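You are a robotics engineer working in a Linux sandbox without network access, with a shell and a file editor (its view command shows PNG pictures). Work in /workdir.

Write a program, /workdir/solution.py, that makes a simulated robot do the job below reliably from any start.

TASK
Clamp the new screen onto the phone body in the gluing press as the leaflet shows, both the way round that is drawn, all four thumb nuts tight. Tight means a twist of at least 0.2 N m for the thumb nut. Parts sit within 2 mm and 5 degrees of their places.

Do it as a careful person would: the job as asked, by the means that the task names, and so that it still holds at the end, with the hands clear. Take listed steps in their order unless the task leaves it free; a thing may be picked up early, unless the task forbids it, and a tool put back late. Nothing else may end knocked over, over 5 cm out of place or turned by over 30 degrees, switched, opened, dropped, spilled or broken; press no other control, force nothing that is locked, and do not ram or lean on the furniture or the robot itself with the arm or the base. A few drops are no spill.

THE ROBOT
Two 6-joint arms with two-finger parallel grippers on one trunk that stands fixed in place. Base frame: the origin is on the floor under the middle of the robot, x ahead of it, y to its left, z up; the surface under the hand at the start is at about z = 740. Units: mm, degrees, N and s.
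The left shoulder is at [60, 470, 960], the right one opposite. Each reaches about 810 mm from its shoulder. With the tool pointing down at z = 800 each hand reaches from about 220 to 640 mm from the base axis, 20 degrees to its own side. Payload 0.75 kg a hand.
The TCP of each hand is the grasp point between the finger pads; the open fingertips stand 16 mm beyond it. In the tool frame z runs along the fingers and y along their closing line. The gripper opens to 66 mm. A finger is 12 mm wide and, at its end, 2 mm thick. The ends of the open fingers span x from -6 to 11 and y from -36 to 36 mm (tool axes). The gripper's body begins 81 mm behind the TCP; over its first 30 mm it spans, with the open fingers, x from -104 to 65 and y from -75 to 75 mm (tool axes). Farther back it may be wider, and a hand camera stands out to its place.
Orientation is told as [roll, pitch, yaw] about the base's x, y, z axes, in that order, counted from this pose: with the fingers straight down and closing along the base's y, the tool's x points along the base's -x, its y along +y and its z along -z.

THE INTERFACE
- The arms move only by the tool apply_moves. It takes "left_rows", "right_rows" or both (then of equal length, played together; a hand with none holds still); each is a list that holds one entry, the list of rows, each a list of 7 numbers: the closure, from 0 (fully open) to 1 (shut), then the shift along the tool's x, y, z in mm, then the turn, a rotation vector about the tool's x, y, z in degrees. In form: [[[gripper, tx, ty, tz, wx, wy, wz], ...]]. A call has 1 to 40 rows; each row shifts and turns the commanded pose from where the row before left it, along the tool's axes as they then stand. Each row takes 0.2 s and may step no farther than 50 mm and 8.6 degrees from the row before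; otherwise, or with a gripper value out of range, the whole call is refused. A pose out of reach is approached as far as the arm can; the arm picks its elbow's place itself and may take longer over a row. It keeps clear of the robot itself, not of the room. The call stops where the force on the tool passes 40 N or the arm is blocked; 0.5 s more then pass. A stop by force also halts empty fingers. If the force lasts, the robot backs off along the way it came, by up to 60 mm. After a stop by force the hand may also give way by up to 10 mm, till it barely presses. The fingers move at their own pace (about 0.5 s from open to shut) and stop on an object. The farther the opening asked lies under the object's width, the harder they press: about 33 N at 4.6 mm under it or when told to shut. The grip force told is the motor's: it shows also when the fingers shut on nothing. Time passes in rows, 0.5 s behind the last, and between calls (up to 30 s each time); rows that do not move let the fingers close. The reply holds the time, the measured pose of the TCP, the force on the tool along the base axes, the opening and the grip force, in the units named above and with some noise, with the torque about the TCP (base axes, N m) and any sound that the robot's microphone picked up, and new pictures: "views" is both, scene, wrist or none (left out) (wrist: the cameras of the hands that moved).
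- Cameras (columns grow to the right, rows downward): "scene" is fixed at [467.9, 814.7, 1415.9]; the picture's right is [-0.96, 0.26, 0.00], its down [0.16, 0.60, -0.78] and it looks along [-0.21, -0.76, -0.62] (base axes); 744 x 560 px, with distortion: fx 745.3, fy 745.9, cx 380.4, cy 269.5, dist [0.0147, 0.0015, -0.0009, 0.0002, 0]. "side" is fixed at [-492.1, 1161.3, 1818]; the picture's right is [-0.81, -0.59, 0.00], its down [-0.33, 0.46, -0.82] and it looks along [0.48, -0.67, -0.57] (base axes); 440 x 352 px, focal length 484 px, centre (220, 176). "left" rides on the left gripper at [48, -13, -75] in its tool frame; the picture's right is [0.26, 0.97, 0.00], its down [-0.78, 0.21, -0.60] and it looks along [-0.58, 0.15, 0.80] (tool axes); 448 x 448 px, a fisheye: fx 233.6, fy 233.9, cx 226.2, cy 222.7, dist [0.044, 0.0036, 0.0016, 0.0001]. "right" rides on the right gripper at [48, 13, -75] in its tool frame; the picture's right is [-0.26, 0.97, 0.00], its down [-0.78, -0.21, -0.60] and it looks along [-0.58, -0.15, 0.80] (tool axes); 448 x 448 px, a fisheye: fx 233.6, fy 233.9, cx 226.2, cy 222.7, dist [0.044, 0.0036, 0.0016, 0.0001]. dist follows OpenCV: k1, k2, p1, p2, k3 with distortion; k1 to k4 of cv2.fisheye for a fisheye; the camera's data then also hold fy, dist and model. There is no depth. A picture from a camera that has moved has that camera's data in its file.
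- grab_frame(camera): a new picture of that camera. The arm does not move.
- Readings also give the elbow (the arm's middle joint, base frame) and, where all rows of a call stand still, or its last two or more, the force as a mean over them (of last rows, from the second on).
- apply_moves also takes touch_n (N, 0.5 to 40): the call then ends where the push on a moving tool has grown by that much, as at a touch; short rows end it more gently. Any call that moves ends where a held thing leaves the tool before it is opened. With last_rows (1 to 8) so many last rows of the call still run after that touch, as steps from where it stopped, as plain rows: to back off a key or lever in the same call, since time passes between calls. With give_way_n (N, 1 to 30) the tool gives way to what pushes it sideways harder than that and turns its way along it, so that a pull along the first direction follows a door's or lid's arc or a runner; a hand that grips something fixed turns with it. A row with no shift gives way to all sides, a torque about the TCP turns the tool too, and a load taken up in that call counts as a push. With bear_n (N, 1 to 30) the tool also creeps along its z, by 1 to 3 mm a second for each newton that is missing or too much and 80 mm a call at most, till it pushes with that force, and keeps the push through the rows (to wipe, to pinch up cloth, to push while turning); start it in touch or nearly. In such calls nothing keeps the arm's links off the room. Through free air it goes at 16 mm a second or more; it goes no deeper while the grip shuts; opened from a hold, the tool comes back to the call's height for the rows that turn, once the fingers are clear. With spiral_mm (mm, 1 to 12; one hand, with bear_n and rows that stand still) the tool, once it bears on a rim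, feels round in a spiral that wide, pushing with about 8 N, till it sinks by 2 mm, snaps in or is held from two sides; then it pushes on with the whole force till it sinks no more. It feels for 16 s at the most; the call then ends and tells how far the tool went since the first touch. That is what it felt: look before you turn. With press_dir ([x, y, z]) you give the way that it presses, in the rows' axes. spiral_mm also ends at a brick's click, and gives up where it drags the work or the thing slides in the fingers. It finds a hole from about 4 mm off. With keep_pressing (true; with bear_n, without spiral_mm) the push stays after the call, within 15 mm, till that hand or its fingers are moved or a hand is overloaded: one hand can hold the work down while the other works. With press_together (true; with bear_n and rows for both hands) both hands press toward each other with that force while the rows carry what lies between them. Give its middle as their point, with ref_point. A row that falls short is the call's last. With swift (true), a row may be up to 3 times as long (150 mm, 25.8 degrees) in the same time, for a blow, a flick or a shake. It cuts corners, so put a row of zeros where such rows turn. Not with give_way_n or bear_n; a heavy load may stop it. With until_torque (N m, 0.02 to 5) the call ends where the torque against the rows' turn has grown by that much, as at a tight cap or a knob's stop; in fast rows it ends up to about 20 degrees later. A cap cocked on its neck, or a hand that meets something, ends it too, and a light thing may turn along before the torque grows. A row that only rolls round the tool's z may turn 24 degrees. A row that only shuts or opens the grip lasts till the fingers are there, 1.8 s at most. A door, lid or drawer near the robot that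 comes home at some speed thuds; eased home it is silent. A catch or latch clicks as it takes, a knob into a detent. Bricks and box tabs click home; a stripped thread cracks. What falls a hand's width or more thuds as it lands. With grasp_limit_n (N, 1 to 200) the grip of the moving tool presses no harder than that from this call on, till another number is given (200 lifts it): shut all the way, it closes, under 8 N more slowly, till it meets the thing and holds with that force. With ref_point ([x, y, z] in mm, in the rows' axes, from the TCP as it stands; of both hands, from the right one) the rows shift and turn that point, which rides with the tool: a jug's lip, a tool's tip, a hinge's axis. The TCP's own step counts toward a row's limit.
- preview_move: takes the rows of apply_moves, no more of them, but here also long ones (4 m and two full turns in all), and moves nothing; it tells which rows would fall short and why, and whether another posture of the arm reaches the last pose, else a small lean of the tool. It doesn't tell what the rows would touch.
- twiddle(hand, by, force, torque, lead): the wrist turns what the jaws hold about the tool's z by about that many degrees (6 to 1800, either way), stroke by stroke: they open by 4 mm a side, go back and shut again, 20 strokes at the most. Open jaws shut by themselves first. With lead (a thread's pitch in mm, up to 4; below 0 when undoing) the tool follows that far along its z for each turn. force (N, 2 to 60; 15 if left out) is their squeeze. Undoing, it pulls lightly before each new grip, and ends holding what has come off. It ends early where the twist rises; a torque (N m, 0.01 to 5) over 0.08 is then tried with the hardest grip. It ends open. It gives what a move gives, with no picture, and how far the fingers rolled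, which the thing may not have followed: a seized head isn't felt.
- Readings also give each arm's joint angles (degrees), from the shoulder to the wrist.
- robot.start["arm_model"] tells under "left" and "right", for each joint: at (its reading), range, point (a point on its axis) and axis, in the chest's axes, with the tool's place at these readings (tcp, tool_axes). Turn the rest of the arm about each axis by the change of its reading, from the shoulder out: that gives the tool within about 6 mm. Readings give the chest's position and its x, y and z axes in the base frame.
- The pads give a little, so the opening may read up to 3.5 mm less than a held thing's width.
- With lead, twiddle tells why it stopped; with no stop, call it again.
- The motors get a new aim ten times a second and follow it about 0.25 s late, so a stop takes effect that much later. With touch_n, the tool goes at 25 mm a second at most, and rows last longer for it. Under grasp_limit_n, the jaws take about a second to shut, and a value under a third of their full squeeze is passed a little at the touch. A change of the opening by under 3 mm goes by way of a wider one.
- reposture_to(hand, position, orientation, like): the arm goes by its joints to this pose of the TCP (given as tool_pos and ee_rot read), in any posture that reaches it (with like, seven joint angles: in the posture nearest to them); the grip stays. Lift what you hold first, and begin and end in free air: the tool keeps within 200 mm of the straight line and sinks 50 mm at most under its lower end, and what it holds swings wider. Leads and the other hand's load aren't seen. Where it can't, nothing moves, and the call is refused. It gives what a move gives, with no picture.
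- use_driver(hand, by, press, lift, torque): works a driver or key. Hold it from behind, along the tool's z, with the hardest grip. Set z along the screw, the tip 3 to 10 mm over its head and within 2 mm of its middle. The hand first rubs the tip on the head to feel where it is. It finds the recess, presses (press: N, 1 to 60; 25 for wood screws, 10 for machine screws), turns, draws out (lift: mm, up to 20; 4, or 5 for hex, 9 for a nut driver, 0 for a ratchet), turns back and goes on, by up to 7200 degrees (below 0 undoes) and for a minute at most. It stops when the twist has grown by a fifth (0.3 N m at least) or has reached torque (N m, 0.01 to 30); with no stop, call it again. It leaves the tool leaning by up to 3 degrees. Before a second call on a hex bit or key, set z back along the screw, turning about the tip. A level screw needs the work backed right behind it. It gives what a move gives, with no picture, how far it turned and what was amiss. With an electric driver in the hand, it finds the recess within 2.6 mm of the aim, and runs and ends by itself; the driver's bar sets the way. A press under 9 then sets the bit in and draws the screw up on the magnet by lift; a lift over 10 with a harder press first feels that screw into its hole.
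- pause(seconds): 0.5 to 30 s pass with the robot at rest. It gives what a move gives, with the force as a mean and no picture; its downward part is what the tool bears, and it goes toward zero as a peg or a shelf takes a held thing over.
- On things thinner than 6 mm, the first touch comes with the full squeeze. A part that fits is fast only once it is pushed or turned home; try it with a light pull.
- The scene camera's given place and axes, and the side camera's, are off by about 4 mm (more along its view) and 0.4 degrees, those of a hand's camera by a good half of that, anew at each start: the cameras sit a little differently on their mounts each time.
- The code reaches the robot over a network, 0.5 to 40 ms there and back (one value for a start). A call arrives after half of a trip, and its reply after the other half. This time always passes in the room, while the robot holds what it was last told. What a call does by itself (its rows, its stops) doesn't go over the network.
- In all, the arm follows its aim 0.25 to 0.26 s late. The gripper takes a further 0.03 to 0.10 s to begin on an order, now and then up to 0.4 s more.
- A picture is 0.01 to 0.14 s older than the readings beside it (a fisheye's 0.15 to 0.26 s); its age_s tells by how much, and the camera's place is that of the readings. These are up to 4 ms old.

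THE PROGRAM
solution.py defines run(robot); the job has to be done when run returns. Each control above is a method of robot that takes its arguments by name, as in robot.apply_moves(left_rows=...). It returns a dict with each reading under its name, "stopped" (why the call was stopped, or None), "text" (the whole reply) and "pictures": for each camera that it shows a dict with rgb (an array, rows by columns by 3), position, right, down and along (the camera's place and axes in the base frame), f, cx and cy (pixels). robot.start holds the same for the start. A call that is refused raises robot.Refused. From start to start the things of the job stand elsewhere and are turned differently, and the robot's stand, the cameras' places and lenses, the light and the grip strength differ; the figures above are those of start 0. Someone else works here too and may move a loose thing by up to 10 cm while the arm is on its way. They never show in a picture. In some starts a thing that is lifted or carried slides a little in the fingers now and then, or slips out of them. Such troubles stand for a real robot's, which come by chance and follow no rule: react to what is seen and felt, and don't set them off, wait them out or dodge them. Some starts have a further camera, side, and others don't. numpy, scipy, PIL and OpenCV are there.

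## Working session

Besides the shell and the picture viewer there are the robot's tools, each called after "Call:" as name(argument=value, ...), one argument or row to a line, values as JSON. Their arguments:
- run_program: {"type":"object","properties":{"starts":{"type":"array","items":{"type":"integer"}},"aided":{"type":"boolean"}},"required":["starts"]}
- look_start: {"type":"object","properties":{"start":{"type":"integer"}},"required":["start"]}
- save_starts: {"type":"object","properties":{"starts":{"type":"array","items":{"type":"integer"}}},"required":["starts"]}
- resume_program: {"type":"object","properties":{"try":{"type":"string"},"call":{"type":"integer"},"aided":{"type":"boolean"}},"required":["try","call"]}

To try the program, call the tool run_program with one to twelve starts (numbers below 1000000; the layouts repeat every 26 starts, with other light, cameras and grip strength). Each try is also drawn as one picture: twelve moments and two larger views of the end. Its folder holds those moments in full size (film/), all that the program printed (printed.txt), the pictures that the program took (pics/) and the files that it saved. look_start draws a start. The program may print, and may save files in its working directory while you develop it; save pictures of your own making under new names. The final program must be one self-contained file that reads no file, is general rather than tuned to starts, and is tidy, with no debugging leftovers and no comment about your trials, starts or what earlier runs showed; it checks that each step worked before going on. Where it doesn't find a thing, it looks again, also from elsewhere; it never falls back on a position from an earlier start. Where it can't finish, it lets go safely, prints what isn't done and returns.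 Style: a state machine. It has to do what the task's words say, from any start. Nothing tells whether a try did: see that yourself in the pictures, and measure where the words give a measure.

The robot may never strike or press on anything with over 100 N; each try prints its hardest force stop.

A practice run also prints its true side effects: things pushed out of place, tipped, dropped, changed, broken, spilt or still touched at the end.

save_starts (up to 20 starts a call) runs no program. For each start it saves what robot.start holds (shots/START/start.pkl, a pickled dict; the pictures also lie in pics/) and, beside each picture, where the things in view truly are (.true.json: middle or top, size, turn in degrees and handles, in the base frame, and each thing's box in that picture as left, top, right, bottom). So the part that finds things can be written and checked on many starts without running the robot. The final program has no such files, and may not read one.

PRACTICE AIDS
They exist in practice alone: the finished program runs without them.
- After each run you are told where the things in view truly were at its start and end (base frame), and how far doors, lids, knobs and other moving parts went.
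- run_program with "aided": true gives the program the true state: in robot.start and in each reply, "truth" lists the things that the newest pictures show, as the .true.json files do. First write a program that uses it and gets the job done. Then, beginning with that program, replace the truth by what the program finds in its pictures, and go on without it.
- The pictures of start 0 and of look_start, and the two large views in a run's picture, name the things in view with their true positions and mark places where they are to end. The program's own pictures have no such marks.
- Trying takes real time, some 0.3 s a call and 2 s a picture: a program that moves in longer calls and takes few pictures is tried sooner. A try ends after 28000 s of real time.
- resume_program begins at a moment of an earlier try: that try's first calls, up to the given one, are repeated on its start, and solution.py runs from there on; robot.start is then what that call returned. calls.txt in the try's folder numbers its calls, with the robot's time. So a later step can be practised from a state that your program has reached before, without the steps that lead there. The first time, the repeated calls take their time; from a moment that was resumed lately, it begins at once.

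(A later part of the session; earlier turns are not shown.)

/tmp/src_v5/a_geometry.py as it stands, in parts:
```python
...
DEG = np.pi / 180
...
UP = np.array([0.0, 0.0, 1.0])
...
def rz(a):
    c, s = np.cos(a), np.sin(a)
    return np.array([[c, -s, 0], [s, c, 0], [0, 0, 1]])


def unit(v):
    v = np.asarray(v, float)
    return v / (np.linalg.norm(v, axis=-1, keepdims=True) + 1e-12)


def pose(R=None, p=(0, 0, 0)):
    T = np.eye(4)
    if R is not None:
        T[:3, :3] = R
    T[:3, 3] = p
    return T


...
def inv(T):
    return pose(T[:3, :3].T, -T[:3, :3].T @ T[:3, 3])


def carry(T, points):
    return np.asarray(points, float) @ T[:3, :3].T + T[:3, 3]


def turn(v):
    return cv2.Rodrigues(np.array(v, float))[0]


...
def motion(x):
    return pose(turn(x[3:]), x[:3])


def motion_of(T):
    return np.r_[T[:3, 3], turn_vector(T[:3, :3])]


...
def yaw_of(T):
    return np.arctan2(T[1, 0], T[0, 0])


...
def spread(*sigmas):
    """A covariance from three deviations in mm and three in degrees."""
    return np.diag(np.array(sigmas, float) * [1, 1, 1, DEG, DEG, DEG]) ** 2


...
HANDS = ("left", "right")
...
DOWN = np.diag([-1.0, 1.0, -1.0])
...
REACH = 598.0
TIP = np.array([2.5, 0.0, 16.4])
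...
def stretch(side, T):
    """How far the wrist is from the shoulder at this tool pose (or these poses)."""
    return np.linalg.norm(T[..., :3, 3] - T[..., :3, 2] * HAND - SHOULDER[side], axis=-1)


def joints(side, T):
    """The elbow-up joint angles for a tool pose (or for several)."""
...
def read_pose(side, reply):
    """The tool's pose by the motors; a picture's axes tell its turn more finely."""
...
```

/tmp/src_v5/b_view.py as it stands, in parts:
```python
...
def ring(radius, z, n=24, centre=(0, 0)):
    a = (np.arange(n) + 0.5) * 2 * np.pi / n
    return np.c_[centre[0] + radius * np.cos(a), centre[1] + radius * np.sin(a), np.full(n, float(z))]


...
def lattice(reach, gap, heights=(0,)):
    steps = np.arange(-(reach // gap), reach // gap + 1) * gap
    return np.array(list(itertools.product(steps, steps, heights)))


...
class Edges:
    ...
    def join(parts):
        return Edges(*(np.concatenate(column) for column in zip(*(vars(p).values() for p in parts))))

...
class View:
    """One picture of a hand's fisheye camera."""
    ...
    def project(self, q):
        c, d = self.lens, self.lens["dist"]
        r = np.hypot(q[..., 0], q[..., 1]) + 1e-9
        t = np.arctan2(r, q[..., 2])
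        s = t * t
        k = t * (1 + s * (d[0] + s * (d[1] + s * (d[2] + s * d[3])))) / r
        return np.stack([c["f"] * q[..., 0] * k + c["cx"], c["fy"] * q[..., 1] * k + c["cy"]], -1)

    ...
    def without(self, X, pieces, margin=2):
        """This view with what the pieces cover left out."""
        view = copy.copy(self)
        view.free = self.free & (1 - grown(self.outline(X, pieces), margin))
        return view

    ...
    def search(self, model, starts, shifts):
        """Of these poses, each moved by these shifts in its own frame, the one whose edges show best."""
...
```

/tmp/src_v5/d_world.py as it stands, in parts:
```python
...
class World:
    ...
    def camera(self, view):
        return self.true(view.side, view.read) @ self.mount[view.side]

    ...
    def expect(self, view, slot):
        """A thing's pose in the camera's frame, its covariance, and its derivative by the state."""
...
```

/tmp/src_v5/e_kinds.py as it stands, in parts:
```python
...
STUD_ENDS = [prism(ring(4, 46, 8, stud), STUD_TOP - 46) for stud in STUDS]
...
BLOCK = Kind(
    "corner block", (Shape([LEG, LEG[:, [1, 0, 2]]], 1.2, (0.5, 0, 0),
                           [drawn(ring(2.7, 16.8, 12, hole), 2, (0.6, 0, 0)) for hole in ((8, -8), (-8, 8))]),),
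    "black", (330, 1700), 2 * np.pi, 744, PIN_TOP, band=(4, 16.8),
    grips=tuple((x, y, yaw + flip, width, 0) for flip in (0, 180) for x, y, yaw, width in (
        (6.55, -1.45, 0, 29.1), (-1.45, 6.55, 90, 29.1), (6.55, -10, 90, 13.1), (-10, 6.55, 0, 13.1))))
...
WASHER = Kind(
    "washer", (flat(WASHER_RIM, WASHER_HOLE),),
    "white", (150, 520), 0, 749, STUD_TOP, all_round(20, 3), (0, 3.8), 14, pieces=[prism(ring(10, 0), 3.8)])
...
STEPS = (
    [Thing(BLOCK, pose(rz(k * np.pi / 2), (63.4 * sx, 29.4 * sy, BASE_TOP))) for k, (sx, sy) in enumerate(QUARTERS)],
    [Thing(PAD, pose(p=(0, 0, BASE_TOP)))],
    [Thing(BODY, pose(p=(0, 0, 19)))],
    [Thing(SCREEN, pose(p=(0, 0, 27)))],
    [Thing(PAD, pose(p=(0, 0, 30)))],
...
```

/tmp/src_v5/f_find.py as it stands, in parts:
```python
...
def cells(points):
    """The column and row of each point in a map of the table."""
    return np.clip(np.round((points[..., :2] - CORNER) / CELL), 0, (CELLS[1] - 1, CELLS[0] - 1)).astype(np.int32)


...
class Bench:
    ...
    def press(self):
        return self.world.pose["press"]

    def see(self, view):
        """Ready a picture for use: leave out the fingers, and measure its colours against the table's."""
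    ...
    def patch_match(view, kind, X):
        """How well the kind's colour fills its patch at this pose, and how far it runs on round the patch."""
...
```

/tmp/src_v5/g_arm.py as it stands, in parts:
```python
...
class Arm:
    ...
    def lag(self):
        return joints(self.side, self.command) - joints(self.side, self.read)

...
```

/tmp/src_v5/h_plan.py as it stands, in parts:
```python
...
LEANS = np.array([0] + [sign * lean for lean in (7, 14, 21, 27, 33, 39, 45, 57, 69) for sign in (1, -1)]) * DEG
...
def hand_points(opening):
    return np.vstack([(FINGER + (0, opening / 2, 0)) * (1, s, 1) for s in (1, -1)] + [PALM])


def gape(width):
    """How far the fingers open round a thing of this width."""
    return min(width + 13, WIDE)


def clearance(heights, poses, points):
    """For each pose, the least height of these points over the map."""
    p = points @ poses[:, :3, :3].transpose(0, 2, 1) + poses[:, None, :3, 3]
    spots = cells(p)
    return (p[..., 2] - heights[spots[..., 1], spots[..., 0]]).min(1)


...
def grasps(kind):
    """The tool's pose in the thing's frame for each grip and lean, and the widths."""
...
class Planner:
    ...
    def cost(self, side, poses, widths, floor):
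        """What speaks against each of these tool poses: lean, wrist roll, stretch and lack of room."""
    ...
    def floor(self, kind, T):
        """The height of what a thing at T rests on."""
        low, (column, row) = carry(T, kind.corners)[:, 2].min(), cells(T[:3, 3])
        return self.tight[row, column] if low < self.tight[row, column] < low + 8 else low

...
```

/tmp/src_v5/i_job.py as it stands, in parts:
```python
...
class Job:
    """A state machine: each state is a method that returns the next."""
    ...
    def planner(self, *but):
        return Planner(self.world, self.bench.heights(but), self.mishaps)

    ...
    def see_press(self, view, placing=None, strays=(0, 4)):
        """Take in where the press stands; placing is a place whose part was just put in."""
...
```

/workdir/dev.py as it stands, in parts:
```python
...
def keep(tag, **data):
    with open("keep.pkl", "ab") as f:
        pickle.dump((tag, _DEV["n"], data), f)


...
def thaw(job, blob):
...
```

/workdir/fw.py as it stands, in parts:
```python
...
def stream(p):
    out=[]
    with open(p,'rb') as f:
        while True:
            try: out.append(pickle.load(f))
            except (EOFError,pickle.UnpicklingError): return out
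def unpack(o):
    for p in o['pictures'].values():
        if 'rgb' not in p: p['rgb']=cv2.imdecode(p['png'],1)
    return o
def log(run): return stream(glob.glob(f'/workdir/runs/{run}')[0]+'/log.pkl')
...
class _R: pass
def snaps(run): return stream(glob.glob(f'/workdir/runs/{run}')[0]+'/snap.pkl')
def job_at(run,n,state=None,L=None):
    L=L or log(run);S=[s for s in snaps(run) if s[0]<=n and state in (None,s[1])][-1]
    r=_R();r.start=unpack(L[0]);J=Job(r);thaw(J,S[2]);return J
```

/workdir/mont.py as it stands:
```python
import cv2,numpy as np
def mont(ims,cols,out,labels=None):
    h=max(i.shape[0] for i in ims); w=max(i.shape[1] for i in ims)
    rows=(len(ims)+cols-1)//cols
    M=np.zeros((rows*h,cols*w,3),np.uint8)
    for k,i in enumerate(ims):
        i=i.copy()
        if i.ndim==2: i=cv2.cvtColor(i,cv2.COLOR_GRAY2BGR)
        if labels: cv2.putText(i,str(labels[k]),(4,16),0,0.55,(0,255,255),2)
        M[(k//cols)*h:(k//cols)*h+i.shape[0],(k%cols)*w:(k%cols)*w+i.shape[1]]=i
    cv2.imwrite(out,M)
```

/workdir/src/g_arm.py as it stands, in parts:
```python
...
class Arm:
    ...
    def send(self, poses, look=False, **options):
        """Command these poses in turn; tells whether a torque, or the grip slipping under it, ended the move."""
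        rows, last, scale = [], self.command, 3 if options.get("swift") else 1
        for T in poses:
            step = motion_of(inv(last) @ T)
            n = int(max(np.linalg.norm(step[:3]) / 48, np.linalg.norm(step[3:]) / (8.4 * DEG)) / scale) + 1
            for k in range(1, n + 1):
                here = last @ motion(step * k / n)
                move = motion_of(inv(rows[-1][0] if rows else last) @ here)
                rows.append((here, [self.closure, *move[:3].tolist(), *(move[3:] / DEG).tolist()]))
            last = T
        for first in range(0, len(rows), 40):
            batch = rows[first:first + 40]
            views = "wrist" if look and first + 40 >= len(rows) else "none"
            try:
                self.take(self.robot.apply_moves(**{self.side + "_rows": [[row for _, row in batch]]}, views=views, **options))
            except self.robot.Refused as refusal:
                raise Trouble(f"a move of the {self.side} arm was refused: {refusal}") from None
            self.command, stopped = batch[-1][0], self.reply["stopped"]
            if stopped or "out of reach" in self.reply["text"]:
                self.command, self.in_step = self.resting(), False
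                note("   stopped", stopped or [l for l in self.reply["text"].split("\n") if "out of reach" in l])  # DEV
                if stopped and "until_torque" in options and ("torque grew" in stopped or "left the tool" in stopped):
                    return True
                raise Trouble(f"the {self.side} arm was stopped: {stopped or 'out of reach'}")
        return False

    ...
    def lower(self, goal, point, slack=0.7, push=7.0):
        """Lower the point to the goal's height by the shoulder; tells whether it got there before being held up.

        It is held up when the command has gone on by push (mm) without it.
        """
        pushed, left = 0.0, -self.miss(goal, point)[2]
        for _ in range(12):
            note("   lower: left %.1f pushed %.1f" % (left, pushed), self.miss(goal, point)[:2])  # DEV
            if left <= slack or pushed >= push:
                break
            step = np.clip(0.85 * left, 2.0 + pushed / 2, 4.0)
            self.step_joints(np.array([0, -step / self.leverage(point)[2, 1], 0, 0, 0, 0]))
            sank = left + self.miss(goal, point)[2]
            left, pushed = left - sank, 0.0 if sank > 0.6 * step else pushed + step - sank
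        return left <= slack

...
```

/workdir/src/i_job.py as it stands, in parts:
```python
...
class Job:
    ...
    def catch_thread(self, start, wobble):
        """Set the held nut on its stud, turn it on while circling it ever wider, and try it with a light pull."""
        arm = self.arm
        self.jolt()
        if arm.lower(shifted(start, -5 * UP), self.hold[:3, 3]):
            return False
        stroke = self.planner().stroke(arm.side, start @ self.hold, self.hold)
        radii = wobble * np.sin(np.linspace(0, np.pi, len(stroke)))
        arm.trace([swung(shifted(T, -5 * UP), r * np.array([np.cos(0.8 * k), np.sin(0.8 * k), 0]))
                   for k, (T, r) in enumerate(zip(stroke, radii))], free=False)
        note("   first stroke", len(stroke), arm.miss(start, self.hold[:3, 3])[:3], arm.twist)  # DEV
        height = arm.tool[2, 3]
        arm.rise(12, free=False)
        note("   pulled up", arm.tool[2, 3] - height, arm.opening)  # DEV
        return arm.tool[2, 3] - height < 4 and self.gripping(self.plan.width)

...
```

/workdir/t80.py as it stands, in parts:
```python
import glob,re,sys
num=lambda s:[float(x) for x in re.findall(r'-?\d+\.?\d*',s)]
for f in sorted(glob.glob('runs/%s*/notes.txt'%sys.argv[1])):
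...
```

```bash
cd /workdir && cat > t85.py <<'E'
exec(open('fw.py').read())
import re
num=lambda s:[float(x) for x in re.findall(r'-?\d+\.?\d*',s)]
print('NUTS: stroke n, z after stroke, pulled, z after pull, check')
out=[]
for f in sorted(glob.glob('runs/01[6789]*/notes.txt')):
    Ls=open(f).read().split('\n')
    for i,l in enumerate(Ls):
        if 'first stroke' in l and i+2<len(Ls) and 'pulled up' in Ls[i+1]:
            a=num(l.split('first stroke')[1]);p=num(Ls[i+1].split('pulled up')[1]);c=[x for x in Ls[i:i+7] if '  check' in x and 'seated' in Ls[i+2]]
            out.append('%s@%s n%d z%.1f p%.1f o%.1f %s'%(f[6:-10].replace('_start','s'),l.split()[0],a[0],-a[3],p[0],p[1],('%.2f/%.1f'%(lambda v:(v[0],v[4]))(num(c[0].split('nut')[1]))) if c else 'X'))
for i in range(0,len(out),4): print(' | '.join(out[i:i+4]))
E
python t85.py; cat > t86.py <<'E'
exec(open('fw.py').read())
import re
num=lambda s:[float(x) for x in re.findall(r'-?\d+\.?\d*',s)]
out=[]
for f in sorted(glob.glob('runs/01[89]*/notes.txt')):
    Ls=open(f).read().split('\n');K=stream(f[:-9]+'keep.pkl');kind=None;d=f[5:-10]
    r=_R();r.start=unpack(log(d)[0]);J=Job(r);thaw(J,snaps(d)[-1][2])
    H={k:(x['X'],x['side'],x['share']) for t,k,x in K if t=='trace' and x['what']=='hold' and x['kind']=='washer'}
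    i=0
    while i<len(Ls):
        l=Ls[i]
        if ' plan ' in l: kind='washer' if 'washer' in l else None
        if kind and 'STATE insert' in l:
            j=i+1
            while j<len(Ls) and not re.search('STATE|not in|seated',Ls[j]): j+=1
            seg=Ls[i:j+1];hs=[int(x.split()[0]) for x in seg if 'hold washer' in x]
            lows=[num(x.split('left')[1]) for x in seg if 'lower: left' in x];aims=[num(x.split('aim')[1]) for x in seg if ' aim ' in x]
            if len(hs)>1 and lows:
                X,s,sh=H[hs[1]];h=J.world.mount[s]@X
                g=next((v for v in lows if v[0]<5.0),lows[-1])
                out.append((d[1:].replace('_start','s')+'@%d'%hs[1],abs(np.degrees(np.arcsin(h[1,2]))),sh,h[0,3],h[2,3],np.hypot(*aims[-1][1:3]),np.hypot(*g[2:4]),sum('feel' in x for x in seg),'LOST' if any('left the tool' in x for x in seg) else 'X' if 'not in' in seg[-1] else ''))
        i+=1
A=np.array([o[1:8] for o in out]);print(len(A),'roll pct',np.percentile(A[:,0],[50,75,90,95]),'gate miss pct',np.percentile(A[:,5],[50,75,90,95]),'aim',np.percentile(A[:,4],[50,90]))
for o in out:
    if o[7] or o[8] or o[1]>5 or o[6]>1.6: print('%s roll %.1f sh %.2f x %.1f z %.1f aim %.1f gate %.1f feel %d %s'%o)
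E
python t86.py
```

```text
NUTS: stroke n, z after stroke, pulled, z after pull, check
16s21@698 n44 z-4.1 p0.8 o23.9 0.78/8.3 | 16s21@785 n44 z-3.4 p1.4 o23.9 0.74/8.6 | 16s21@856 n44 z-2.2 p1.8 o24.1 0.95/6.1 | 16s21@917 n22 z0.1 p0.2 o24.0 0.89/6.3
16s24@336 n43 z-0.9 p2.0 o24.4 0.92/7.3 | 16s24@396 n22 z0.2 p0.2 o24.5 0.93/7.0 | 16s3@508 n44 z-3.9 p9.5 o23.9 X | 16s3@543 n44 z-0.7 p9.9 o23.8 X
16s3@562 n44 z-1.3 p8.4 o23.8 X | 16s3@623 n44 z-1.6 p0.3 o23.8 0.03/1.4 | 18s0@581 n44 z-2.3 p1.7 o23.8 0.86/6.5 | 18s0@663 n44 z-1.4 p0.7 o23.7 0.01/1.6
18s0@766 n44 z-1.5 p0.9 o23.9 0.95/7.8 | 18s2@390 n11 z-0.8 p2.6 o24.0 0.95/6.6 | 18s2@480 n44 z-1.5 p0.4 o23.9 0.91/6.4 | 18s2@574 n44 z-1.6 p0.4 o24.1 0.82/6.5
18s2@635 n10 z-0.8 p-0.1 o25.8 0.93/6.0 | 18s3@456 n44 z-1.6 p1.4 o24.1 0.03/3.8 | 18s3@519 n24 z0.4 p5.1 o25.8 X | 18s3@527 n23 z-2.7 p12.2 o25.7 X
18s3@535 n24 z-1.4 p11.8 o24.3 X | 18s3@565 n44 z-1.0 p0.8 o25.6 0.88/7.8 | 18s3@625 n26 z-0.6 p0.3 o23.8 0.89/7.2 | 18s3@720 n44 z-0.8 p1.1 o24.0 0.82/7.4
18s5@401 n16 z-0.5 p0.9 o26.0 0.34/0.3 | 18s5@540 n12 z0.6 p0.7 o23.8 0.92/7.8 | 18s5@720 n44 z-1.2 p-0.1 o25.9 0.88/6.6 | 18s5@810 n44 z-1.4 p0.9 o25.1 0.89/6.5
18s7@481 n44 z-1.6 p3.3 o24.2 0.89/7.4 | 18s7@557 n11 z-0.2 p1.4 o24.0 0.95/6.5 | 18s7@717 n44 z-1.6 p0.5 o23.7 0.46/6.2 | 19s17@519 n13 z-2.8 p0.4 o24.0 0.92/7.4
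19s17@679 n44 z-4.2 p2.3 o23.9 0.85/7.1 | 19s17@740 n10 z-0.3 p1.5 o24.2 0.35/10.1 | 19s17@961 n44 z-3.0 p0.5 o23.9 0.82/7.6 | 19s18@495 n44 z-3.0 p3.2 o24.5 0.84/7.9
19s18@577 n44 z-2.0 p3.8 o24.1 0.85/7.9 | 19s18@646 n44 z-2.3 p0.6 o24.1 0.93/5.5 | 19s18@699 n15 z-0.5 p0.8 o25.6 1.00/6.7 | 19s19@450 n28 z-1.7 p-0.3 o24.2 0.95/7.0
19s19@517 n43 z-0.5 p1.1 o24.0 0.95/6.3 | 19s19@601 n44 z-3.2 p0.3 o24.3 0.86/7.1 | 19s19@666 n16 z2.1 p4.0 o24.1 0.04/0.8 | 19s23@439 n10 z-1.5 p-0.2 o24.1 0.93/6.8
19s23@534 n44 z-1.1 p0.2 o24.1 0.96/7.1 | 19s23@624 n44 z-1.5 p0.4 o23.9 0.96/6.2 | 19s23@690 n10 z-0.3 p0.3 o24.3 0.99/6.8 | 19s24@494 n43 z-0.8 p2.1 o23.9 0.95/7.2
19s24@559 n21 z-1.2 p0.4 o24.4 0.95/6.2 | 19s24@647 n7 z0.7 p9.5 o24.3 X | 19s24@658 n7 z-4.5 p4.4 o24.3 X | 19s24@668 n6 z-0.7 p0.4 o24.2 0.98/6.6
19s24@782 n44 z-2.8 p0.5 o24.2 0.89/8.1 | 19s25@435 n44 z-2.4 p2.0 o24.0 0.91/6.0 | 19s25@496 n15 z-0.6 p3.4 o24.2 0.95/6.6 | 19s25@653 n44 z-1.1 p0.3 o25.7 0.80/7.1
19s25@728 n44 z-1.5 p1.7 o24.1 0.82/7.2 | 19s6@451 n44 z-1.9 p1.6 o24.3 0.89/6.3 | 19s6@536 n43 z-1.6 p6.2 o23.9 X | 19s6@551 n44 z-1.7 p0.8 o23.9 0.93/5.5
19s6@617 n13 z0.7 p0.1 o23.9 0.96/9.2 | 19s6@702 n5 z0.1 p0.3 o24.3 1.00/7.0
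65 roll pct [0.81 2.37 4.   4.77] gate miss pct [1.14 1.74 2.35 2.83] aim [0.76 1.28]
18s0@456 roll 1.7 sh 0.76 x 3.6 z 16.5 aim 0.8 gate 1.8 feel 0 
18s12@362 roll 2.9 sh 0.37 x -0.4 z 15.6 aim 0.4 gate 0.4 feel 0 LOST
18s2@254 roll 5.9 sh 0.33 x 1.3 z 14.1 aim 0.7 gate 0.4 feel 0 
18s2@274 roll 3.8 sh 0.86 x 1.6 z 15.1 aim 1.0 gate 1.9 feel 2 
18s24@295 roll 2.4 sh 0.82 x -1.3 z 14.0 aim 0.4 gate 1.2 feel 1 
18s24@322 roll 0.5 sh 0.90 x 3.1 z 13.5 aim 2.2 gate 2.0 feel 0 
18s24@371 roll 0.6 sh 0.81 x 3.2 z 16.6 aim 0.9 gate 3.4 feel 1 
18s5@251 roll 3.5 sh 0.80 x -2.4 z 13.1 aim 0.4 gate 1.7 feel 0 
18s7@310 roll 4.2 sh 0.94 x 3.6 z 15.0 aim 0.9 gate 1.8 feel 0 
18s7@449 roll 0.4 sh 0.96 x 4.7 z 17.8 aim 0.9 gate 2.6 feel 3 
19s11@262 roll 0.1 sh 0.82 x 3.6 z 16.1 aim 0.5 gate 1.7 feel 0 
19s11@289 roll 9.8 sh 0.86 x -2.2 z 12.9 aim 0.8 gate 1.9 feel 0 LOST
19s14@379 roll 0.8 sh 0.83 x 2.0 z 18.3 aim 0.3 gate 1.8 feel 3 
19s17@441 roll 1.5 sh 0.83 x 4.7 z 16.0 aim 0.3 gate 2.6 feel 1 
19s18@325 roll 4.7 sh 0.86 x -0.8 z 14.1 aim 0.8 gate 2.0 feel 1 
19s18@396 roll 0.1 sh 0.90 x 4.1 z 16.4 aim 1.2 gate 1.7 feel 0 
19s19@299 roll 0.2 sh 0.94 x -0.2 z 14.6 aim 1.3 gate 1.2 feel 1 
19s19@394 roll 0.4 sh 0.81 x 0.2 z 15.6 aim 0.9 gate 2.9 feel 4 
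19s23@344 roll 3.9 sh 0.86 x 1.9 z 14.5 aim 0.7 gate 1.1 feel 1 
19s24@258 roll 0.6 sh 0.88 x 1.3 z 13.0 aim 0.0 gate 3.6 feel 3 
19s24@288 roll 2.2 sh 0.90 x 2.6 z 13.7 aim 0.7 gate 1.5 feel 1 X
19s24@349 roll 16.9 sh 0.86 x -0.8 z 14.2 aim 0.7 gate 1.6 feel 0 X
19s24@463 roll 0.1 sh 0.88 x 4.0 z 16.7 aim 0.6 gate 3.4 feel 1 
19s25@285 roll 1.8 sh 0.80 x 0.6 z 13.9 aim 0.8 gate 1.8 feel 0 
19s25@331 roll 0.3 sh 0.88 x 3.4 z 17.1 aim 0.7 gate 1.8 feel 0 
19s6@340 roll 0.1 sh 0.90 x 3.1 z 16.7 aim 0.5 gate 2.6 feel 1 
19s6@366 roll 4.8 sh 0.90 x 0.3 z 13.5 aim 1.3 gate 1.4 feel 1 
```

```bash
cd /workdir && cat > t87.py <<'E'
exec(open('fw.py').read())
rows=[]
for d in sorted(glob.glob('runs/01[89]_*')):
    L=stream(d+'/log.pkl');C={s:None for s in HANDS};last={s:None for s in HANDS};run=[]
    for n,o in enumerate(L):
        if 'call' not in o: continue
        name,kw=o['call']
        if name=='reposture_to':
            C[kw['hand']]=pose(Rotation.from_euler('xyz',kw['orientation'],degrees=True).as_matrix()@DOWN,kw['position']);last[kw['hand']]=None
        if name!='apply_moves': continue
        for s in HANDS:
            if s+'_rows' in kw and C[s] is not None:
                for r in kw[s+'_rows'][0]: C[s]=C[s]@motion(np.r_[r[1:4],np.array(r[4:])*DEG])
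                if o['stopped'] or 'out of reach' in o['text']: C[s]=last[s]=None;continue
                R=read_pose(s,o);qc,qr=joints(s,C[s])/DEG,joints(s,R)/DEG
                if last[s] is not None:
                    qc0,qr0,only0,p0=last[s];dc=qc-qc0;only=np.abs(dc[[0,2,3,4,5]]).max()<1e-3 and dc[1]>0
                    if only and not only0: rows.append((d,n,*(qc0-qr0),*(qr-qr0),dc[1],*qr,*(R[:3,3]-p0)))
                else: only=False
                last[s]=qc,qr,only,R[:3,3]
A=np.array([r[2:] for r in rows]);np.save('/tmp/low.npy',A);lag,dq,dc=A[:,:6],A[:,6:12],A[:,12]
print(len(A),'first lowering steps; dq std',dq.std(0),'mean',dq.mean(0))
mv=dq[:,1]>0.15
for j in (0,2,3,4):
    print('joint',j+1)
    e=np.percentile(lag[:,j],[0,10,25,40,60,75,90,100])
    for a,b in zip(e,e[1:]):
        k=(lag[:,j]>=a)&(lag[:,j]<=b);print('  lag %.2f..%.2f n%d dq %.2f+-%.2f | J2 moved: %.2f+-%.2f'%(a,b,k.sum(),dq[k,j].mean(),dq[k,j].std(),dq[k&mv,j].mean(),dq[k&mv,j].std()))
E
python t87.py
```

```text
1309 first lowering steps; dq std [0.06 0.28 0.43 0.17 0.38 0.21] mean [-0.    0.31  0.15 -0.   -0.28 -0.01]
joint 1
  lag -0.68..-0.23 n131 dq -0.04+-0.06 | J2 moved: -0.05+-0.06
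  lag -0.23..-0.14 n197 dq -0.03+-0.05 | J2 moved: -0.03+-0.05
  lag -0.14..-0.06 n197 dq -0.01+-0.05 | J2 moved: -0.02+-0.05
  lag -0.06..0.05 n261 dq 0.00+-0.04 | J2 moved: 0.00+-0.04
  lag 0.05..0.13 n197 dq 0.01+-0.04 | J2 moved: 0.01+-0.04
  lag 0.13..0.21 n197 dq 0.03+-0.05 | J2 moved: 0.03+-0.04
  lag 0.21..0.61 n131 dq 0.04+-0.06 | J2 moved: 0.04+-0.06
joint 3
  lag -5.73..-1.01 n131 dq -0.09+-0.53 | J2 moved: -0.29+-0.54
  lag -1.01..-0.62 n197 dq 0.04+-0.36 | J2 moved: -0.06+-0.28
  lag -0.62..-0.39 n197 dq 0.08+-0.31 | J2 moved: 0.02+-0.26
  lag -0.39..-0.16 n261 dq 0.14+-0.32 | J2 moved: 0.07+-0.28
  lag -0.16..0.03 n197 dq 0.19+-0.27 | J2 moved: 0.13+-0.20
  lag 0.03..0.39 n197 dq 0.24+-0.33 | J2 moved: 0.14+-0.25
  lag 0.39..3.49 n131 dq 0.53+-0.70 | J2 moved: 0.34+-0.41
joint 4
  lag -2.08..-0.27 n131 dq -0.16+-0.25 | J2 moved: -0.16+-0.28
  lag -0.27..-0.15 n197 dq -0.06+-0.13 | J2 moved: -0.06+-0.12
  lag -0.15..-0.07 n197 dq -0.03+-0.11 | J2 moved: -0.03+-0.09
  lag -0.07..0.03 n261 dq -0.01+-0.09 | J2 moved: -0.02+-0.09
  lag 0.03..0.11 n197 dq 0.03+-0.10 | J2 moved: 0.02+-0.11
  lag 0.11..0.24 n197 dq 0.07+-0.13 | J2 moved: 0.07+-0.14
  lag 0.24..0.98 n131 dq 0.14+-0.23 | J2 moved: 0.15+-0.24
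joint 5
  lag -2.56..-0.68 n131 dq -0.62+-0.45 | J2 moved: -0.49+-0.31
  lag -0.68..-0.44 n197 dq -0.48+-0.29 | J2 moved: -0.43+-0.27
  lag -0.44..-0.26 n197 dq -0.36+-0.26 | J2 moved: -0.33+-0.24
  lag -0.26..-0.09 n261 dq -0.30+-0.29 | J2 moved: -0.23+-0.24
  lag -0.09..0.08 n197 dq -0.18+-0.27 | J2 moved: -0.15+-0.27
  lag 0.08..0.38 n197 dq -0.10+-0.32 | J2 moved: -0.02+-0.29
  lag 0.38..3.01 n131 dq 0.08+-0.41 | J2 moved: 0.21+-0.42
```

```bash
cd /workdir && cat src/b_view.py | sed -n 1,175p; cat > t88.py <<'E'
exec(open('fw.py').read())
run='019_start11';L=log(run)
for n in (301,302,303,354,355,356,357,358,359,360,361,362):
    o=unpack(L[n])
    for s in HANDS:
        if s in o['pictures']:
            J=job_at(run,max(n,300) if n<353 else 353,L=L);v=J.bench.see(View(s,o));back=inv(J.world.camera(v))
            P=carry(back,ring(7,0,16,(461,-40))+(0,0,787));uv=v.project(P).round().astype(int)
            if (uv>0).all() and (uv<447).all():
                print(n,s,'d %.0f'%np.linalg.norm(P.mean(0)),'free %.1f'%(v.free[uv[:,1],uv[:,0]]>0).mean(),[np.percentile(t[uv[:,1],uv[:,0]],[25,50,75]).round() for t in v.tints])
E
python t88.py
```

```text
# ---------------------------------------------------------------- pictures

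def ring(radius, z, n=24, centre=(0, 0)):
    a = (np.arange(n) + 0.5) * 2 * np.pi / n
    return np.c_[centre[0] + radius * np.cos(a), centre[1] + radius * np.sin(a), np.full(n, float(z))]


# One finger as convex pieces in the tool's frame, y counted from its gripping face.
FINGER_PIECES = (
    np.array([(-2, 0, 16.3), (7, 0, 16.8), (7.5, 2.4, 16.8), (-2, 2.2, 16.3), (9.2, 4.7, 12), (15.7, 18.1, -20),
              (17, 22, -36), (17, 5, -36), (-27, 6.6, -55), (-27, 26, -55)]),
    np.array([(x, y, z) for x, z, _ in ring(10, 0, 10, (17.5, -45)) for y in (4.5, 28)]),
    np.array([(x, y, z) for x, z in ((-24, -54), (20, -50), (20, -74), (-24, -74)) for y in (5.5, 27)]),
)


def fingers(opening):
    return [(piece + (0, opening / 2, 0)) * (1, s, 1) for piece in FINGER_PIECES for s in (1, -1)]


def grown(image, by):
    """An image with its high values spread by so many pixels, or its low ones if by is negative."""
    disc = cv2.getStructuringElement(cv2.MORPH_ELLIPSE, (2 * abs(by) + 1,) * 2)
    return (cv2.dilate if by > 0 else cv2.erode)(image, disc)


def lattice(reach, gap, heights=(0,)):
    steps = np.arange(-(reach // gap), reach // gap + 1) * gap
    return np.array(list(itertools.product(steps, steps, heights)))


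@functools.lru_cache(4)
def fisheye_rays(shape, fx, fy, cx, cy, d):
    """The direction that each pixel looks in."""
    x, y = np.meshgrid((np.arange(shape[1]) - cx) / fx, (np.arange(shape[0]) - cy) / fy)
    t = r = np.hypot(x, y) + 1e-9
    for _ in range(6):
        s = t * t
        t = r / (1 + s * (d[0] + s * (d[1] + s * (d[2] + s * d[3]))))
    return np.dstack([x / r * np.sin(t), y / r * np.sin(t), np.cos(t)])


def colours(rgb):
    """Lightness, green against red and green against blue; shadows leave the last two alone."""
    r, g, b = cv2.split(rgb)
    return cv2.merge([(r + 2 * g + b - 24) / 10.2, 100 * np.log(g / r), 100 * np.log(g / b)])


@dataclass
class Edges:
    """Points on a thing's edges, the way to the outside there, and the step in colour that way."""
    point: np.ndarray
    along: np.ndarray
    outward: np.ndarray
    step: np.ndarray

    @staticmethod
    def of(point, along, outward, step):
        return Edges(*(np.broadcast_to(np.asarray(v, float), (len(point), 3)) for v in (point, along, outward, step)))

    @staticmethod
    def join(parts):
        return Edges(*(np.concatenate(column) for column in zip(*(vars(p).values() for p in parts))))

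    def __getitem__(self, keep):
        return Edges(*(v[keep] for v in vars(self).values()))

    def moved(self, T, step=None):
        return Edges.of(carry(T, self.point), self.along @ T[:3, :3].T, self.outward @ T[:3, :3].T,
                        self.step if step is None else step)


@dataclass
class Fit:
    """A thing's pose in a camera's frame, how well it is known, and how well the edges agree."""
    X: np.ndarray
    info: np.ndarray
    share: float
    count: int


class View:
    """One picture of a hand's fisheye camera."""

    def __init__(self, side, reply):
        self.side = side
        self.lens = reply["pictures"][side]
        self.read = read_pose(side, reply)
        self.opening = reply[side + "_opening"]
        self.either_way = False
        self.rgb = cv2.GaussianBlur(self.lens["rgb"].astype(np.float32), (0, 0), 0.6) + 6
        self.colour = colours(self.rgb)
        self.free = np.zeros(self.colour.shape[:2], np.uint8)
        cv2.circle(self.free, (int(self.lens["cx"]), int(self.lens["cy"])), 256, 1, -1)
        self.free[:2] = self.free[:, :2] = self.free[:, -2:] = self.free[405:] = 0
        self.slopes = [cv2.GaussianBlur(cv2.Sobel(self.colour, cv2.CV_32F, *d) / 8, (0, 0), 1.2) for d in ((1, 0), (0, 1))]

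    def project(self, q):
        c, d = self.lens, self.lens["dist"]
        r = np.hypot(q[..., 0], q[..., 1]) + 1e-9
        t = np.arctan2(r, q[..., 2])
        s = t * t
        k = t * (1 + s * (d[0] + s * (d[1] + s * (d[2] + s * d[3])))) / r
        return np.stack([c["f"] * q[..., 0] * k + c["cx"], c["fy"] * q[..., 1] * k + c["cy"]], -1)

    def rays(self):
        c = self.lens
        return fisheye_rays(self.free.shape, c["f"], c["fy"], c["cx"], c["cy"], tuple(c["dist"]))

    @staticmethod
    def sample(image, uv, mode=cv2.INTER_LINEAR):
        shape = uv.shape[:-1]
        grid = uv.reshape(-1, shape[-1], 2).astype(np.float32)
        return cv2.remap(image, grid, None, mode).reshape(shape + image.shape[2:])

    def outline(self, X, pieces):
        """The pixels that these convex pieces cover."""
        mask = np.zeros_like(self.free)
        for piece in pieces:
            q = carry(X, piece)
            q = np.vstack([q] + [(w * q[:, None] + (1 - w) * q).reshape(-1, 3) for w in (0.25, 0.5)][:2 * (len(q) < 30)])
            q = q[q[:, 2] > 0.25 * np.linalg.norm(q, axis=1)]
            if len(q) > 2:
                hull = cv2.convexHull(np.round(self.project(q) * 16).astype(np.int32))
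                cv2.fillConvexPoly(mask, hull, 1, shift=4)
        return mask

    def without(self, X, pieces, margin=2):
        """This view with what the pieces cover left out."""
        view = copy.copy(self)
        view.free = self.free & (1 - grown(self.outline(X, pieces), margin))
        return view

    def normals(self, X, edges):
        """Where the edges' points fall in the picture, and the way to the outside there."""
        q, R = carry(X, edges.point), X[:3, :3]
        uv = self.project(q)
        t = unit(self.project(q + 0.05 * edges.along @ R.T) - uv)
        n = np.c_[-t[:, 1], t[:, 0]]
        out = self.project(q + 0.05 * edges.outward @ R.T) - uv
        return uv, n * np.where((out * n).sum(1) < 0, -1, 1)[:, None]

    def power(self, slope, step):
        """How well a slope in colour agrees with the step that is looked for."""
        return np.linalg.norm(slope * step, axis=-1) if self.either_way else (slope * step).sum(-1)

    def find_edges(self, uv, n, edges, reach):
        """The likeliest step in colour within reach of each point, across its edge."""
        k = np.arange(-reach - 1.5, reach + 1.51, 0.5)
        t = np.c_[n[:, 1], -n[:, 0]]
        grid = (uv[:, None, None] + n[:, None, None] * k[:, None]
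                + t[:, None, None] * np.array([-1.0, 0.0, 1.0])[:, None, None])
        rgb = self.sample(self.rgb, grid, cv2.INTER_CUBIC).mean(1)
        tint = 100 * rgb / np.maximum(rgb.mean(1, keepdims=True), 6)
        colour = np.dstack([rgb @ (1, 2, 1) / 10.2, tint @ (-1, 1, 0), tint @ (0, 1, -1)])
        free = self.sample(self.free, grid[:, 1], cv2.INTER_NEAREST) > 0
        power = self.power((colour[:, 4:] - colour[:, :-4]) / 2, edges.step[:, None])
        before, here, after, k = power[:, :-2], power[:, 1:-1], power[:, 2:], k[3:-3]
        peak = (here >= after) & (here > before) & (here > 1) & free[:, 4:-2] & free[:, 2:-4]
        merit = peak * np.sqrt(np.abs(here)) * np.exp(-0.5 * (k / (0.8 * reach)) ** 2)
        best = np.arange(len(uv)), merit.argmax(1)
        curve = np.minimum(before[best] - 2 * here[best] + after[best], -1e-6)
        offset = k[best[1]] + 0.25 * (before[best] - after[best]) / curve
        return uv + n * offset[:, None], merit[best] > 0

    def search(self, model, starts, shifts):
        """Of these poses, each moved by these shifts in its own frame, the one whose edges show best."""
        best = -np.inf, starts[0]
        for X in starts:
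            edges = model(inv(X)[:3, 3])
            edges = edges[::max(1, len(edges.point) // 80)]
            n = self.normals(X, edges)[1]
            uv = self.project(carry(X, edges.point + shifts[:, None]))
301 right d 231 free 1.0 [array([64., 70., 78.]), array([-13.,  -6.,  -1.]), array([-1.,  1.,  4.])]
302 right d 225 free 1.0 [array([52., 63., 76.]), array([-15., -10.,  -6.]), array([ 4.,  8., 10.])]
303 right d 255 free 0.9 [array([68., 70., 80.]), array([-11.,  -6.,   0.]), array([-4.,  0.,  2.])]
355 left d 235 free 0.8 [array([113., 119., 122.]), array([-16., -15., -15.]), array([0., 1., 1.])]
356 left d 316 free 0.1 [array([ 38.,  90., 119.]), array([-16., -14., -12.]), array([-1.,  0.,  7.])]
360 right d 227 free 1.0 [array([87., 89., 92.]), array([-18., -17., -17.]), array([ 9., 11., 13.])]
361 right d 291 free 0.0 [array([20., 21., 21.]), array([-16., -15., -14.]), array([11., 12., 13.])]
362 right d 258 free 1.0 [array([146., 146., 147.]), array([-15., -15., -15.]), array([-2., -2., -1.])]
```

```bash
cd /workdir && cat > t89.py <<'E'
exec(open('fw.py').read())
def why(J,t,side='right'):
    W,B,kind=J.world,J.bench,t.kind
    P=J.planner(t);poses,widths=grasps(kind);poses=t.pose@poses
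    q=joints(side,poses)-W.error[side][:6];far=stretch(side,poses);fl=P.floor(kind,t.pose);rows=[]
    for k in range(len(poses)):
        pts=hand_points(gape(widths[k]));h=np.where(P.tight>fl+1,P.tight,0)
        p=carry(poses[k],pts);c_=cells(p);c=p[:,2]-h[c_[:,1],c_[:,0]]
        ok=(far[k]<REACH)&(abs(q[k,3])<100*DEG)&(abs(q[k,5])<165*DEG)&(abs(q[k,4]-65*DEG)<53*DEG)
        if far[k]<REACH+12: rows.append((c.min(),ok,kind.grips[k//len(LEANS)][2:4],round(LEANS[k%len(LEANS)]/DEG),round(far[k]),(q[k]/DEG).round(),pts[c.argmin()].round(),p[c.argmin()].round()))
    print(t.pose[:3,3],yaw_of(t.pose)/DEG,t.pose[:3,2],fl,[ (l.pose[:2,3].round(),round(yaw_of(l.pose)/DEG,1)) for l in B.leaflets])
    for r in sorted(rows,key=lambda r:-r[0])[:8]: print('  %.1f'%r[0],*r[1:])
if __name__=='__main__':
    J=job_at('019_start22',137,'choose');why(J,[t for t in J.bench.loose if t.kind is BLOCK][0])
    J=job_at('019_start22',12,'choose');why(J,max([t for t in J.bench.loose if t.kind is BLOCK],key=lambda t:t.pose[0,3]))
E
python t89.py
```

```text
[ 642.53 -206.06  742.  ] -16.161870285771926 [ 0. -0.  1.] 741.9364159413448 [(array([554.,  64.]), np.float64(-0.2)), (array([ 552., -521.]), np.float64(-0.1))]
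  -46.4 True (180, 13.1) 33 555 [  34.   59.   58.  -35.   44. -110.] [ 22. -75. -78.] [ 624. -116.  839.]
  -52.4 True (90, 29.1) -27 586 [ 18.  66.  41.  26.  58. -67.] [-104.    4.  -81.] [ 654. -148.  884.]
  -61.5 True (180, 13.1) 39 544 [ 35.  58.  63. -46.  40. -99.] [  8. -41. -45.] [ 616. -149.  801.]
  -61.9 True (180, 29.1) 39 549 [  33.   59.   61.  -45.   40. -102.] [ 22. -75. -78.] [ 630. -126.  835.]
  -62.0 True (90, 29.1) -33 576 [ 16.  64.  47.  34.  53. -75.] [  70.  -30. -125.] [ 635. -334.  830.]
  -62.8 True (180, 29.1) 45 540 [ 35.  58.  65. -58.  38. -89.] [ -8. -48. -52.] [ 611. -149.  791.]
  -63.2 True (180, 13.1) 27 567 [  32.   60.   52.  -25.   49. -119.] [ 22. -75. -78.] [ 633. -119.  841.]
  -67.7 True (180, 13.1) 45 536 [ 36.  58.  67. -58.  39. -87.] [ 10. -41. -39.] [ 616. -149.  794.]
[ 644.44 -205.71  742.  ] -16.80761501847933 [ 0. -0.  1.] 741.9053426165034 [(array([557.,  64.]), np.float64(-0.0)), (array([ 554., -521.]), np.float64(0.1))]
  -48.2 True (180, 13.1) 33 558 [  34.   59.   57.  -35.   45. -110.] [  4. -40. -52.] [ 616. -149.  807.]
  -50.1 True (90, 29.1) -27 587 [ 18.  66.  40.  26.  58. -66.] [  70.  -30. -125.] [ 638. -325.  843.]
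  -58.5 True (180, 29.1) 39 551 [  33.   59.   60.  -45.   41. -102.] [ 22. -75. -78.] [ 632. -126.  835.]
  -59.3 True (180, 29.1) 45 543 [ 35.  59.  64. -57.  39. -90.] [ -8. -48. -52.] [ 614. -148.  791.]
  -59.8 True (90, 29.1) -33 576 [ 17.  64.  47.  35.  53. -74.] [  70.  -30. -125.] [ 636. -334.  830.]
  -59.8 True (180, 13.1) 27 570 [  32.   61.   51.  -25.   50. -119.] [ 22. -75. -78.] [ 636. -118.  842.]
  -64.2 True (180, 13.1) 45 539 [ 36.  58.  66. -58.  40. -87.] [ 10. -41. -39.] [ 619. -148.  794.]
  -64.3 True (180, 13.1) 39 547 [ 35.  58.  62. -46.  41. -99.] [  8. -41. -42.] [ 620. -149.  798.]
```

```bash
cd /workdir && cat > t90.py <<'E'
__name__='x';exec(open('t89.py').read())
def best(J,t,side='right'):
    kind=t.kind;P=J.planner(t);G,widths=grasps(kind);fl=P.floor(kind,t.pose);rows=[]
    for yaw in (-24,-16,-8,0,8,16,24):
        for roll in (-21,-14,-7,0,7,14,21):
            poses=[]
            for g in G:
                c=carry(g,TIP);R=rz(yaw*DEG)@turn(roll*DEG*unit(np.cross(g[:3,1],UP)))
                poses.append(t.pose@pose(R,c-R@c+(0,0,2))@g)
            c=P.cost(side,np.array(poses),widths,fl);k=c.argmin()
            if np.isfinite(c[k]):
                h=np.where(P.tight>fl+1,P.tight,0)
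                rows.append((abs(yaw)+abs(roll),yaw,roll,round(c[k],1),np.isfinite(c).sum(),kind.grips[k//len(LEANS)][2:4],round(LEANS[k%len(LEANS)]/DEG),np.isfinite(clearance(h,poses[k][None],hand_points(gape(widths[k]))))[0]))
    for r in sorted(rows)[:12]: print(r[1:])
J=job_at('019_start22',137,'choose');best(J,[t for t in J.bench.loose if t.kind is BLOCK][0]);print()
J=job_at('019_start22',12,'choose');best(J,max([t for t in J.bench.loose if t.kind is BLOCK],key=lambda t:t.pose[0,3]))
E
python t90.py | sed 's/np\.[a-z0-9]*//g'
```

```text
(8, 0, (6.7), (1), (180, 13.1), 45, True_)
(8, -7, (5.9), (2), (180, 13.1), 39, True_)
(8, 7, (7.5), (1), (0, 13.1), -45, True_)
(-16, 0, (4.3), (1), (90, 29.1), -33, True_)
(16, 0, (5.4), (4), (0, 13.1), -39, True_)
(0, -21, (3.3), (10), (180, 13.1), 7, True_)
(0, 21, (3.1), (8), (0, 13.1), -14, True_)
(-8, -14, (4.8), (1), (90, 29.1), -33, True_)
(8, -14, (3.6), (5), (180, 29.1), 21, True_)
(8, 14, (3.1), (7), (0, 29.1), -21, True_)
(-16, -7, (5.6), (1), (90, 29.1), -39, True_)
(16, -7, (5.4), (5), (180, 13.1), 33, True_)

(8, -7, (5.6), (2), (180, 13.1), 39, True_)
(8, 7, (7.1), (1), (0, 13.1), -45, True_)
(-16, 0, (4.3), (1), (90, 29.1), -33, True_)
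(16, 0, (5.3), (4), (180, 13.1), 39, True_)
(0, -21, (3.3), (10), (180, 13.1), 7, True_)
(0, 21, (3.1), (8), (0, 13.1), -14, True_)
(-8, -14, (4.8), (1), (90, 29.1), -33, True_)
(8, -14, (3.6), (6), (180, 29.1), 21, True_)
(8, 14, (3.1), (7), (0, 29.1), -21, True_)
(-16, -7, (5.6), (1), (90, 29.1), -39, True_)
(16, -7, (5.1), (4), (180, 13.1), 33, True_)
(16, 7, (7.9), (3), (0, 13.1), -39, True_)
```

```bash
cd /workdir && sed -n 175,215p src/b_view.py; cat > t91.py <<'E'
exec(open('fw.py').read())
import re
res=[]
for f in sorted(glob.glob('runs/01[89]*/notes.txt')):
    run=f[5:-10];Ls=open(f).read().split('\n')
    ns=[int(l.split()[0]) for i,l in enumerate(Ls) if 'STATE check' in l and any('check washer' in x for x in Ls[i:i+5])]
    if not ns: continue
    L=log(run)
    for n in ns:
        J=job_at(run,n,'check',L);o=unpack(L[n]);s=J.arm.side;J.arm.reply=o
        view=J.see();J.see_press(view,J.plan.place);press=J.world.expect(view,'press')[0]
        view=view.without(press,STUD_ENDS,1)
        for place in STEPS[6]:
            X0=press@place.pose;d=np.linalg.norm(X0[:3,3])
            if d>230: continue
            pos=place is J.plan.place or place in J.bench.placed;r=[]
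            for model,ew in ((WASHER,False),(washer_in_shade,True)):
                view.either_way=ew
                fit=view.fit(model,X0,spread(.8,.8,4,1.5,1.5,.01),view.search(model,[X0],lattice(1.2,.6,(0,3,6,9))),(4,3,2,2))
                r+=[fit.share,fit.count,motion_of(inv(X0)@fit.X)[2]]
            view.either_way=False
            inside,around=J.bench.patch_match(view,WASHER,X0)
            res.append((run,n,2 if place is J.plan.place else int(pos),d,*r))
pickle.dump(res,open('/tmp/wch.pkl','wb'))
A=np.array([r[2:] for r in res])
for lab in (2,1,0):
    k=(A[:,0]==lab)&(A[:,3]+A[:,6]>0)
    print(lab,k.sum(),'plain share',np.percentile(A[k,2],[0,5,25,50,75,95,100]),'count',np.percentile(A[k,3],[0,5,50,95,100]),'z',np.percentile(A[k,4],[0,5,95,100]))
    print('    either share',np.percentile(A[k,5],[0,5,25,50,75,95,100]),'count',np.percentile(A[k,6],[0,5,50,95,100]),'z',np.percentile(A[k,7],[0,5,95,100]))
for r in res:
    if (r[2]==2 and r[4]<.62) or (r[2]==0 and r[4]>.35 and r[5]>8): print(r[:3],np.round(r[3:],2))
E
python t91.py
```

```text
            uv = self.project(carry(X, edges.point + shifts[:, None]))
            power = self.power(self.sample(self.slopes[0], uv) * n[:, :1] + self.sample(self.slopes[1], uv) * n[:, 1:], edges.step)
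            score = np.where(self.sample(self.free, uv, cv2.INTER_NEAREST), np.clip(power, -0.5, 2), 0.4).mean(1)
            if score.max() > best[0]:
                best = score.max(), X @ pose(p=shifts[score.argmax()])
        return best[1]

    def fit(self, model, X0, cov, start=None, reaches=(6, 4, 3, 2, 2)):
        """Move a thing from start till its edges lie on the picture's, held back by the belief X0, cov."""
        X = X0 if start is None else start
        prior = np.linalg.inv(cov)
        for reach in reaches:
            edges = model(inv(X)[:3, 3])
            if len(edges.point):
                edges = edges[self.sample(self.free, self.project(carry(X, edges.point)), cv2.INTER_NEAREST) > 0]
            if len(edges.point) < 8:
                return Fit(X0, np.zeros((6, 6)), 0.0, 0)
            uv, n = self.normals(X, edges)
            target, found = self.find_edges(uv, n, edges, reach)
            for width in (0.5, 0.3, 0.25):
                q = carry(X, edges.point)
                uv = self.project(q)
                slope = np.stack([((self.project(q + 0.01 * X[:3, j]) - uv) * n).sum(1) * 100 for j in range(3)], 1)
                J = np.c_[slope, np.cross(edges.point, slope)]
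                miss = ((target - uv) * n).sum(1)
                weight = found / (1 + (miss / (reach * width)) ** 2) ** 2
                info = (J.T * weight) @ J
                X = X @ motion(np.linalg.solve(info + prior, J.T @ (weight * miss) - prior @ motion_of(inv(X0) @ X)))
        agree = found & (np.abs(miss) < 0.8)
        fit = Fit(X, info, agree.mean(), int(agree.sum()))
        self.debug = fit.debug = (uv, agree, miss, edges, n, target, found)  # DEV
        return fit
2 62 plain share [0.16 0.49 0.64 0.76 0.87 0.97 1.  ] count [ 5.   16.05 26.   33.   38.  ] z [-3.54 -2.64  2.13  4.92]
    either share [0.25 0.66 0.73 0.78 0.81 0.83 0.97] count [13. 29. 34. 37. 39.] z [-0.17  0.    1.83  8.25]
1 24 plain share [0.   0.62 0.92 0.97 1.   1.   1.  ] count [ 0.   15.   30.   36.85 38.  ] z [-0.38 -0.16  2.03  2.59]
    either share [0.75 0.78 0.8  0.89 0.96 1.   1.  ] count [ 6.  15.9 33.  42.  45. ] z [-0.55  0.06  1.72  2.41]
0 14 plain share [0.   0.04 0.07 0.09 0.15 0.2  0.25] count [0.  1.3 3.  5.  5. ] z [-0.77 -0.41  3.22  3.35]
    either share [0.08 0.09 0.14 0.19 0.21 0.26 0.29] count [ 2.    2.    7.    9.35 10.  ] z [-0.64 -0.62  8.57  8.97]
('018_start12', 422, 2) [133.69   0.49  17.    -2.6    0.82  36.     1.12]
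('018_start2', 262, 2) [128.14   0.55  18.     0.76   0.69  31.     0.85]
('018_start2', 371, 2) [128.46   0.57  16.     0.46   0.71  29.     0.7 ]
('018_start24', 284, 2) [132.64   0.61  20.     0.4    0.8   37.     0.59]
('018_start24', 337, 2) [126.52   0.16   5.     4.92   0.25  13.     8.25]
('018_start5', 280, 2) [134.89   0.49  17.    -2.4    0.78  32.     0.76]
('019_start14', 349, 2) [123.66   0.55  18.    -2.69   0.81  34.     0.48]
('019_start14', 397, 2) [131.86   0.44  15.    -2.64   0.8   32.     0.82]
('019_start14', 471, 2) [134.42   0.55  18.    -2.16   0.81  34.     1.13]
('019_start17', 481, 2) [128.17   0.5   14.     0.3    0.66  27.     0.29]
('019_start18', 365, 2) [134.62   0.6   21.    -0.03   0.63  29.    -0.05]
('019_start19', 412, 2) [132.26   0.47  17.    -3.54   0.66  27.     0.22]
('019_start23', 411, 2) [129.66   0.49  17.    -3.18   0.7   30.     0.64]
```

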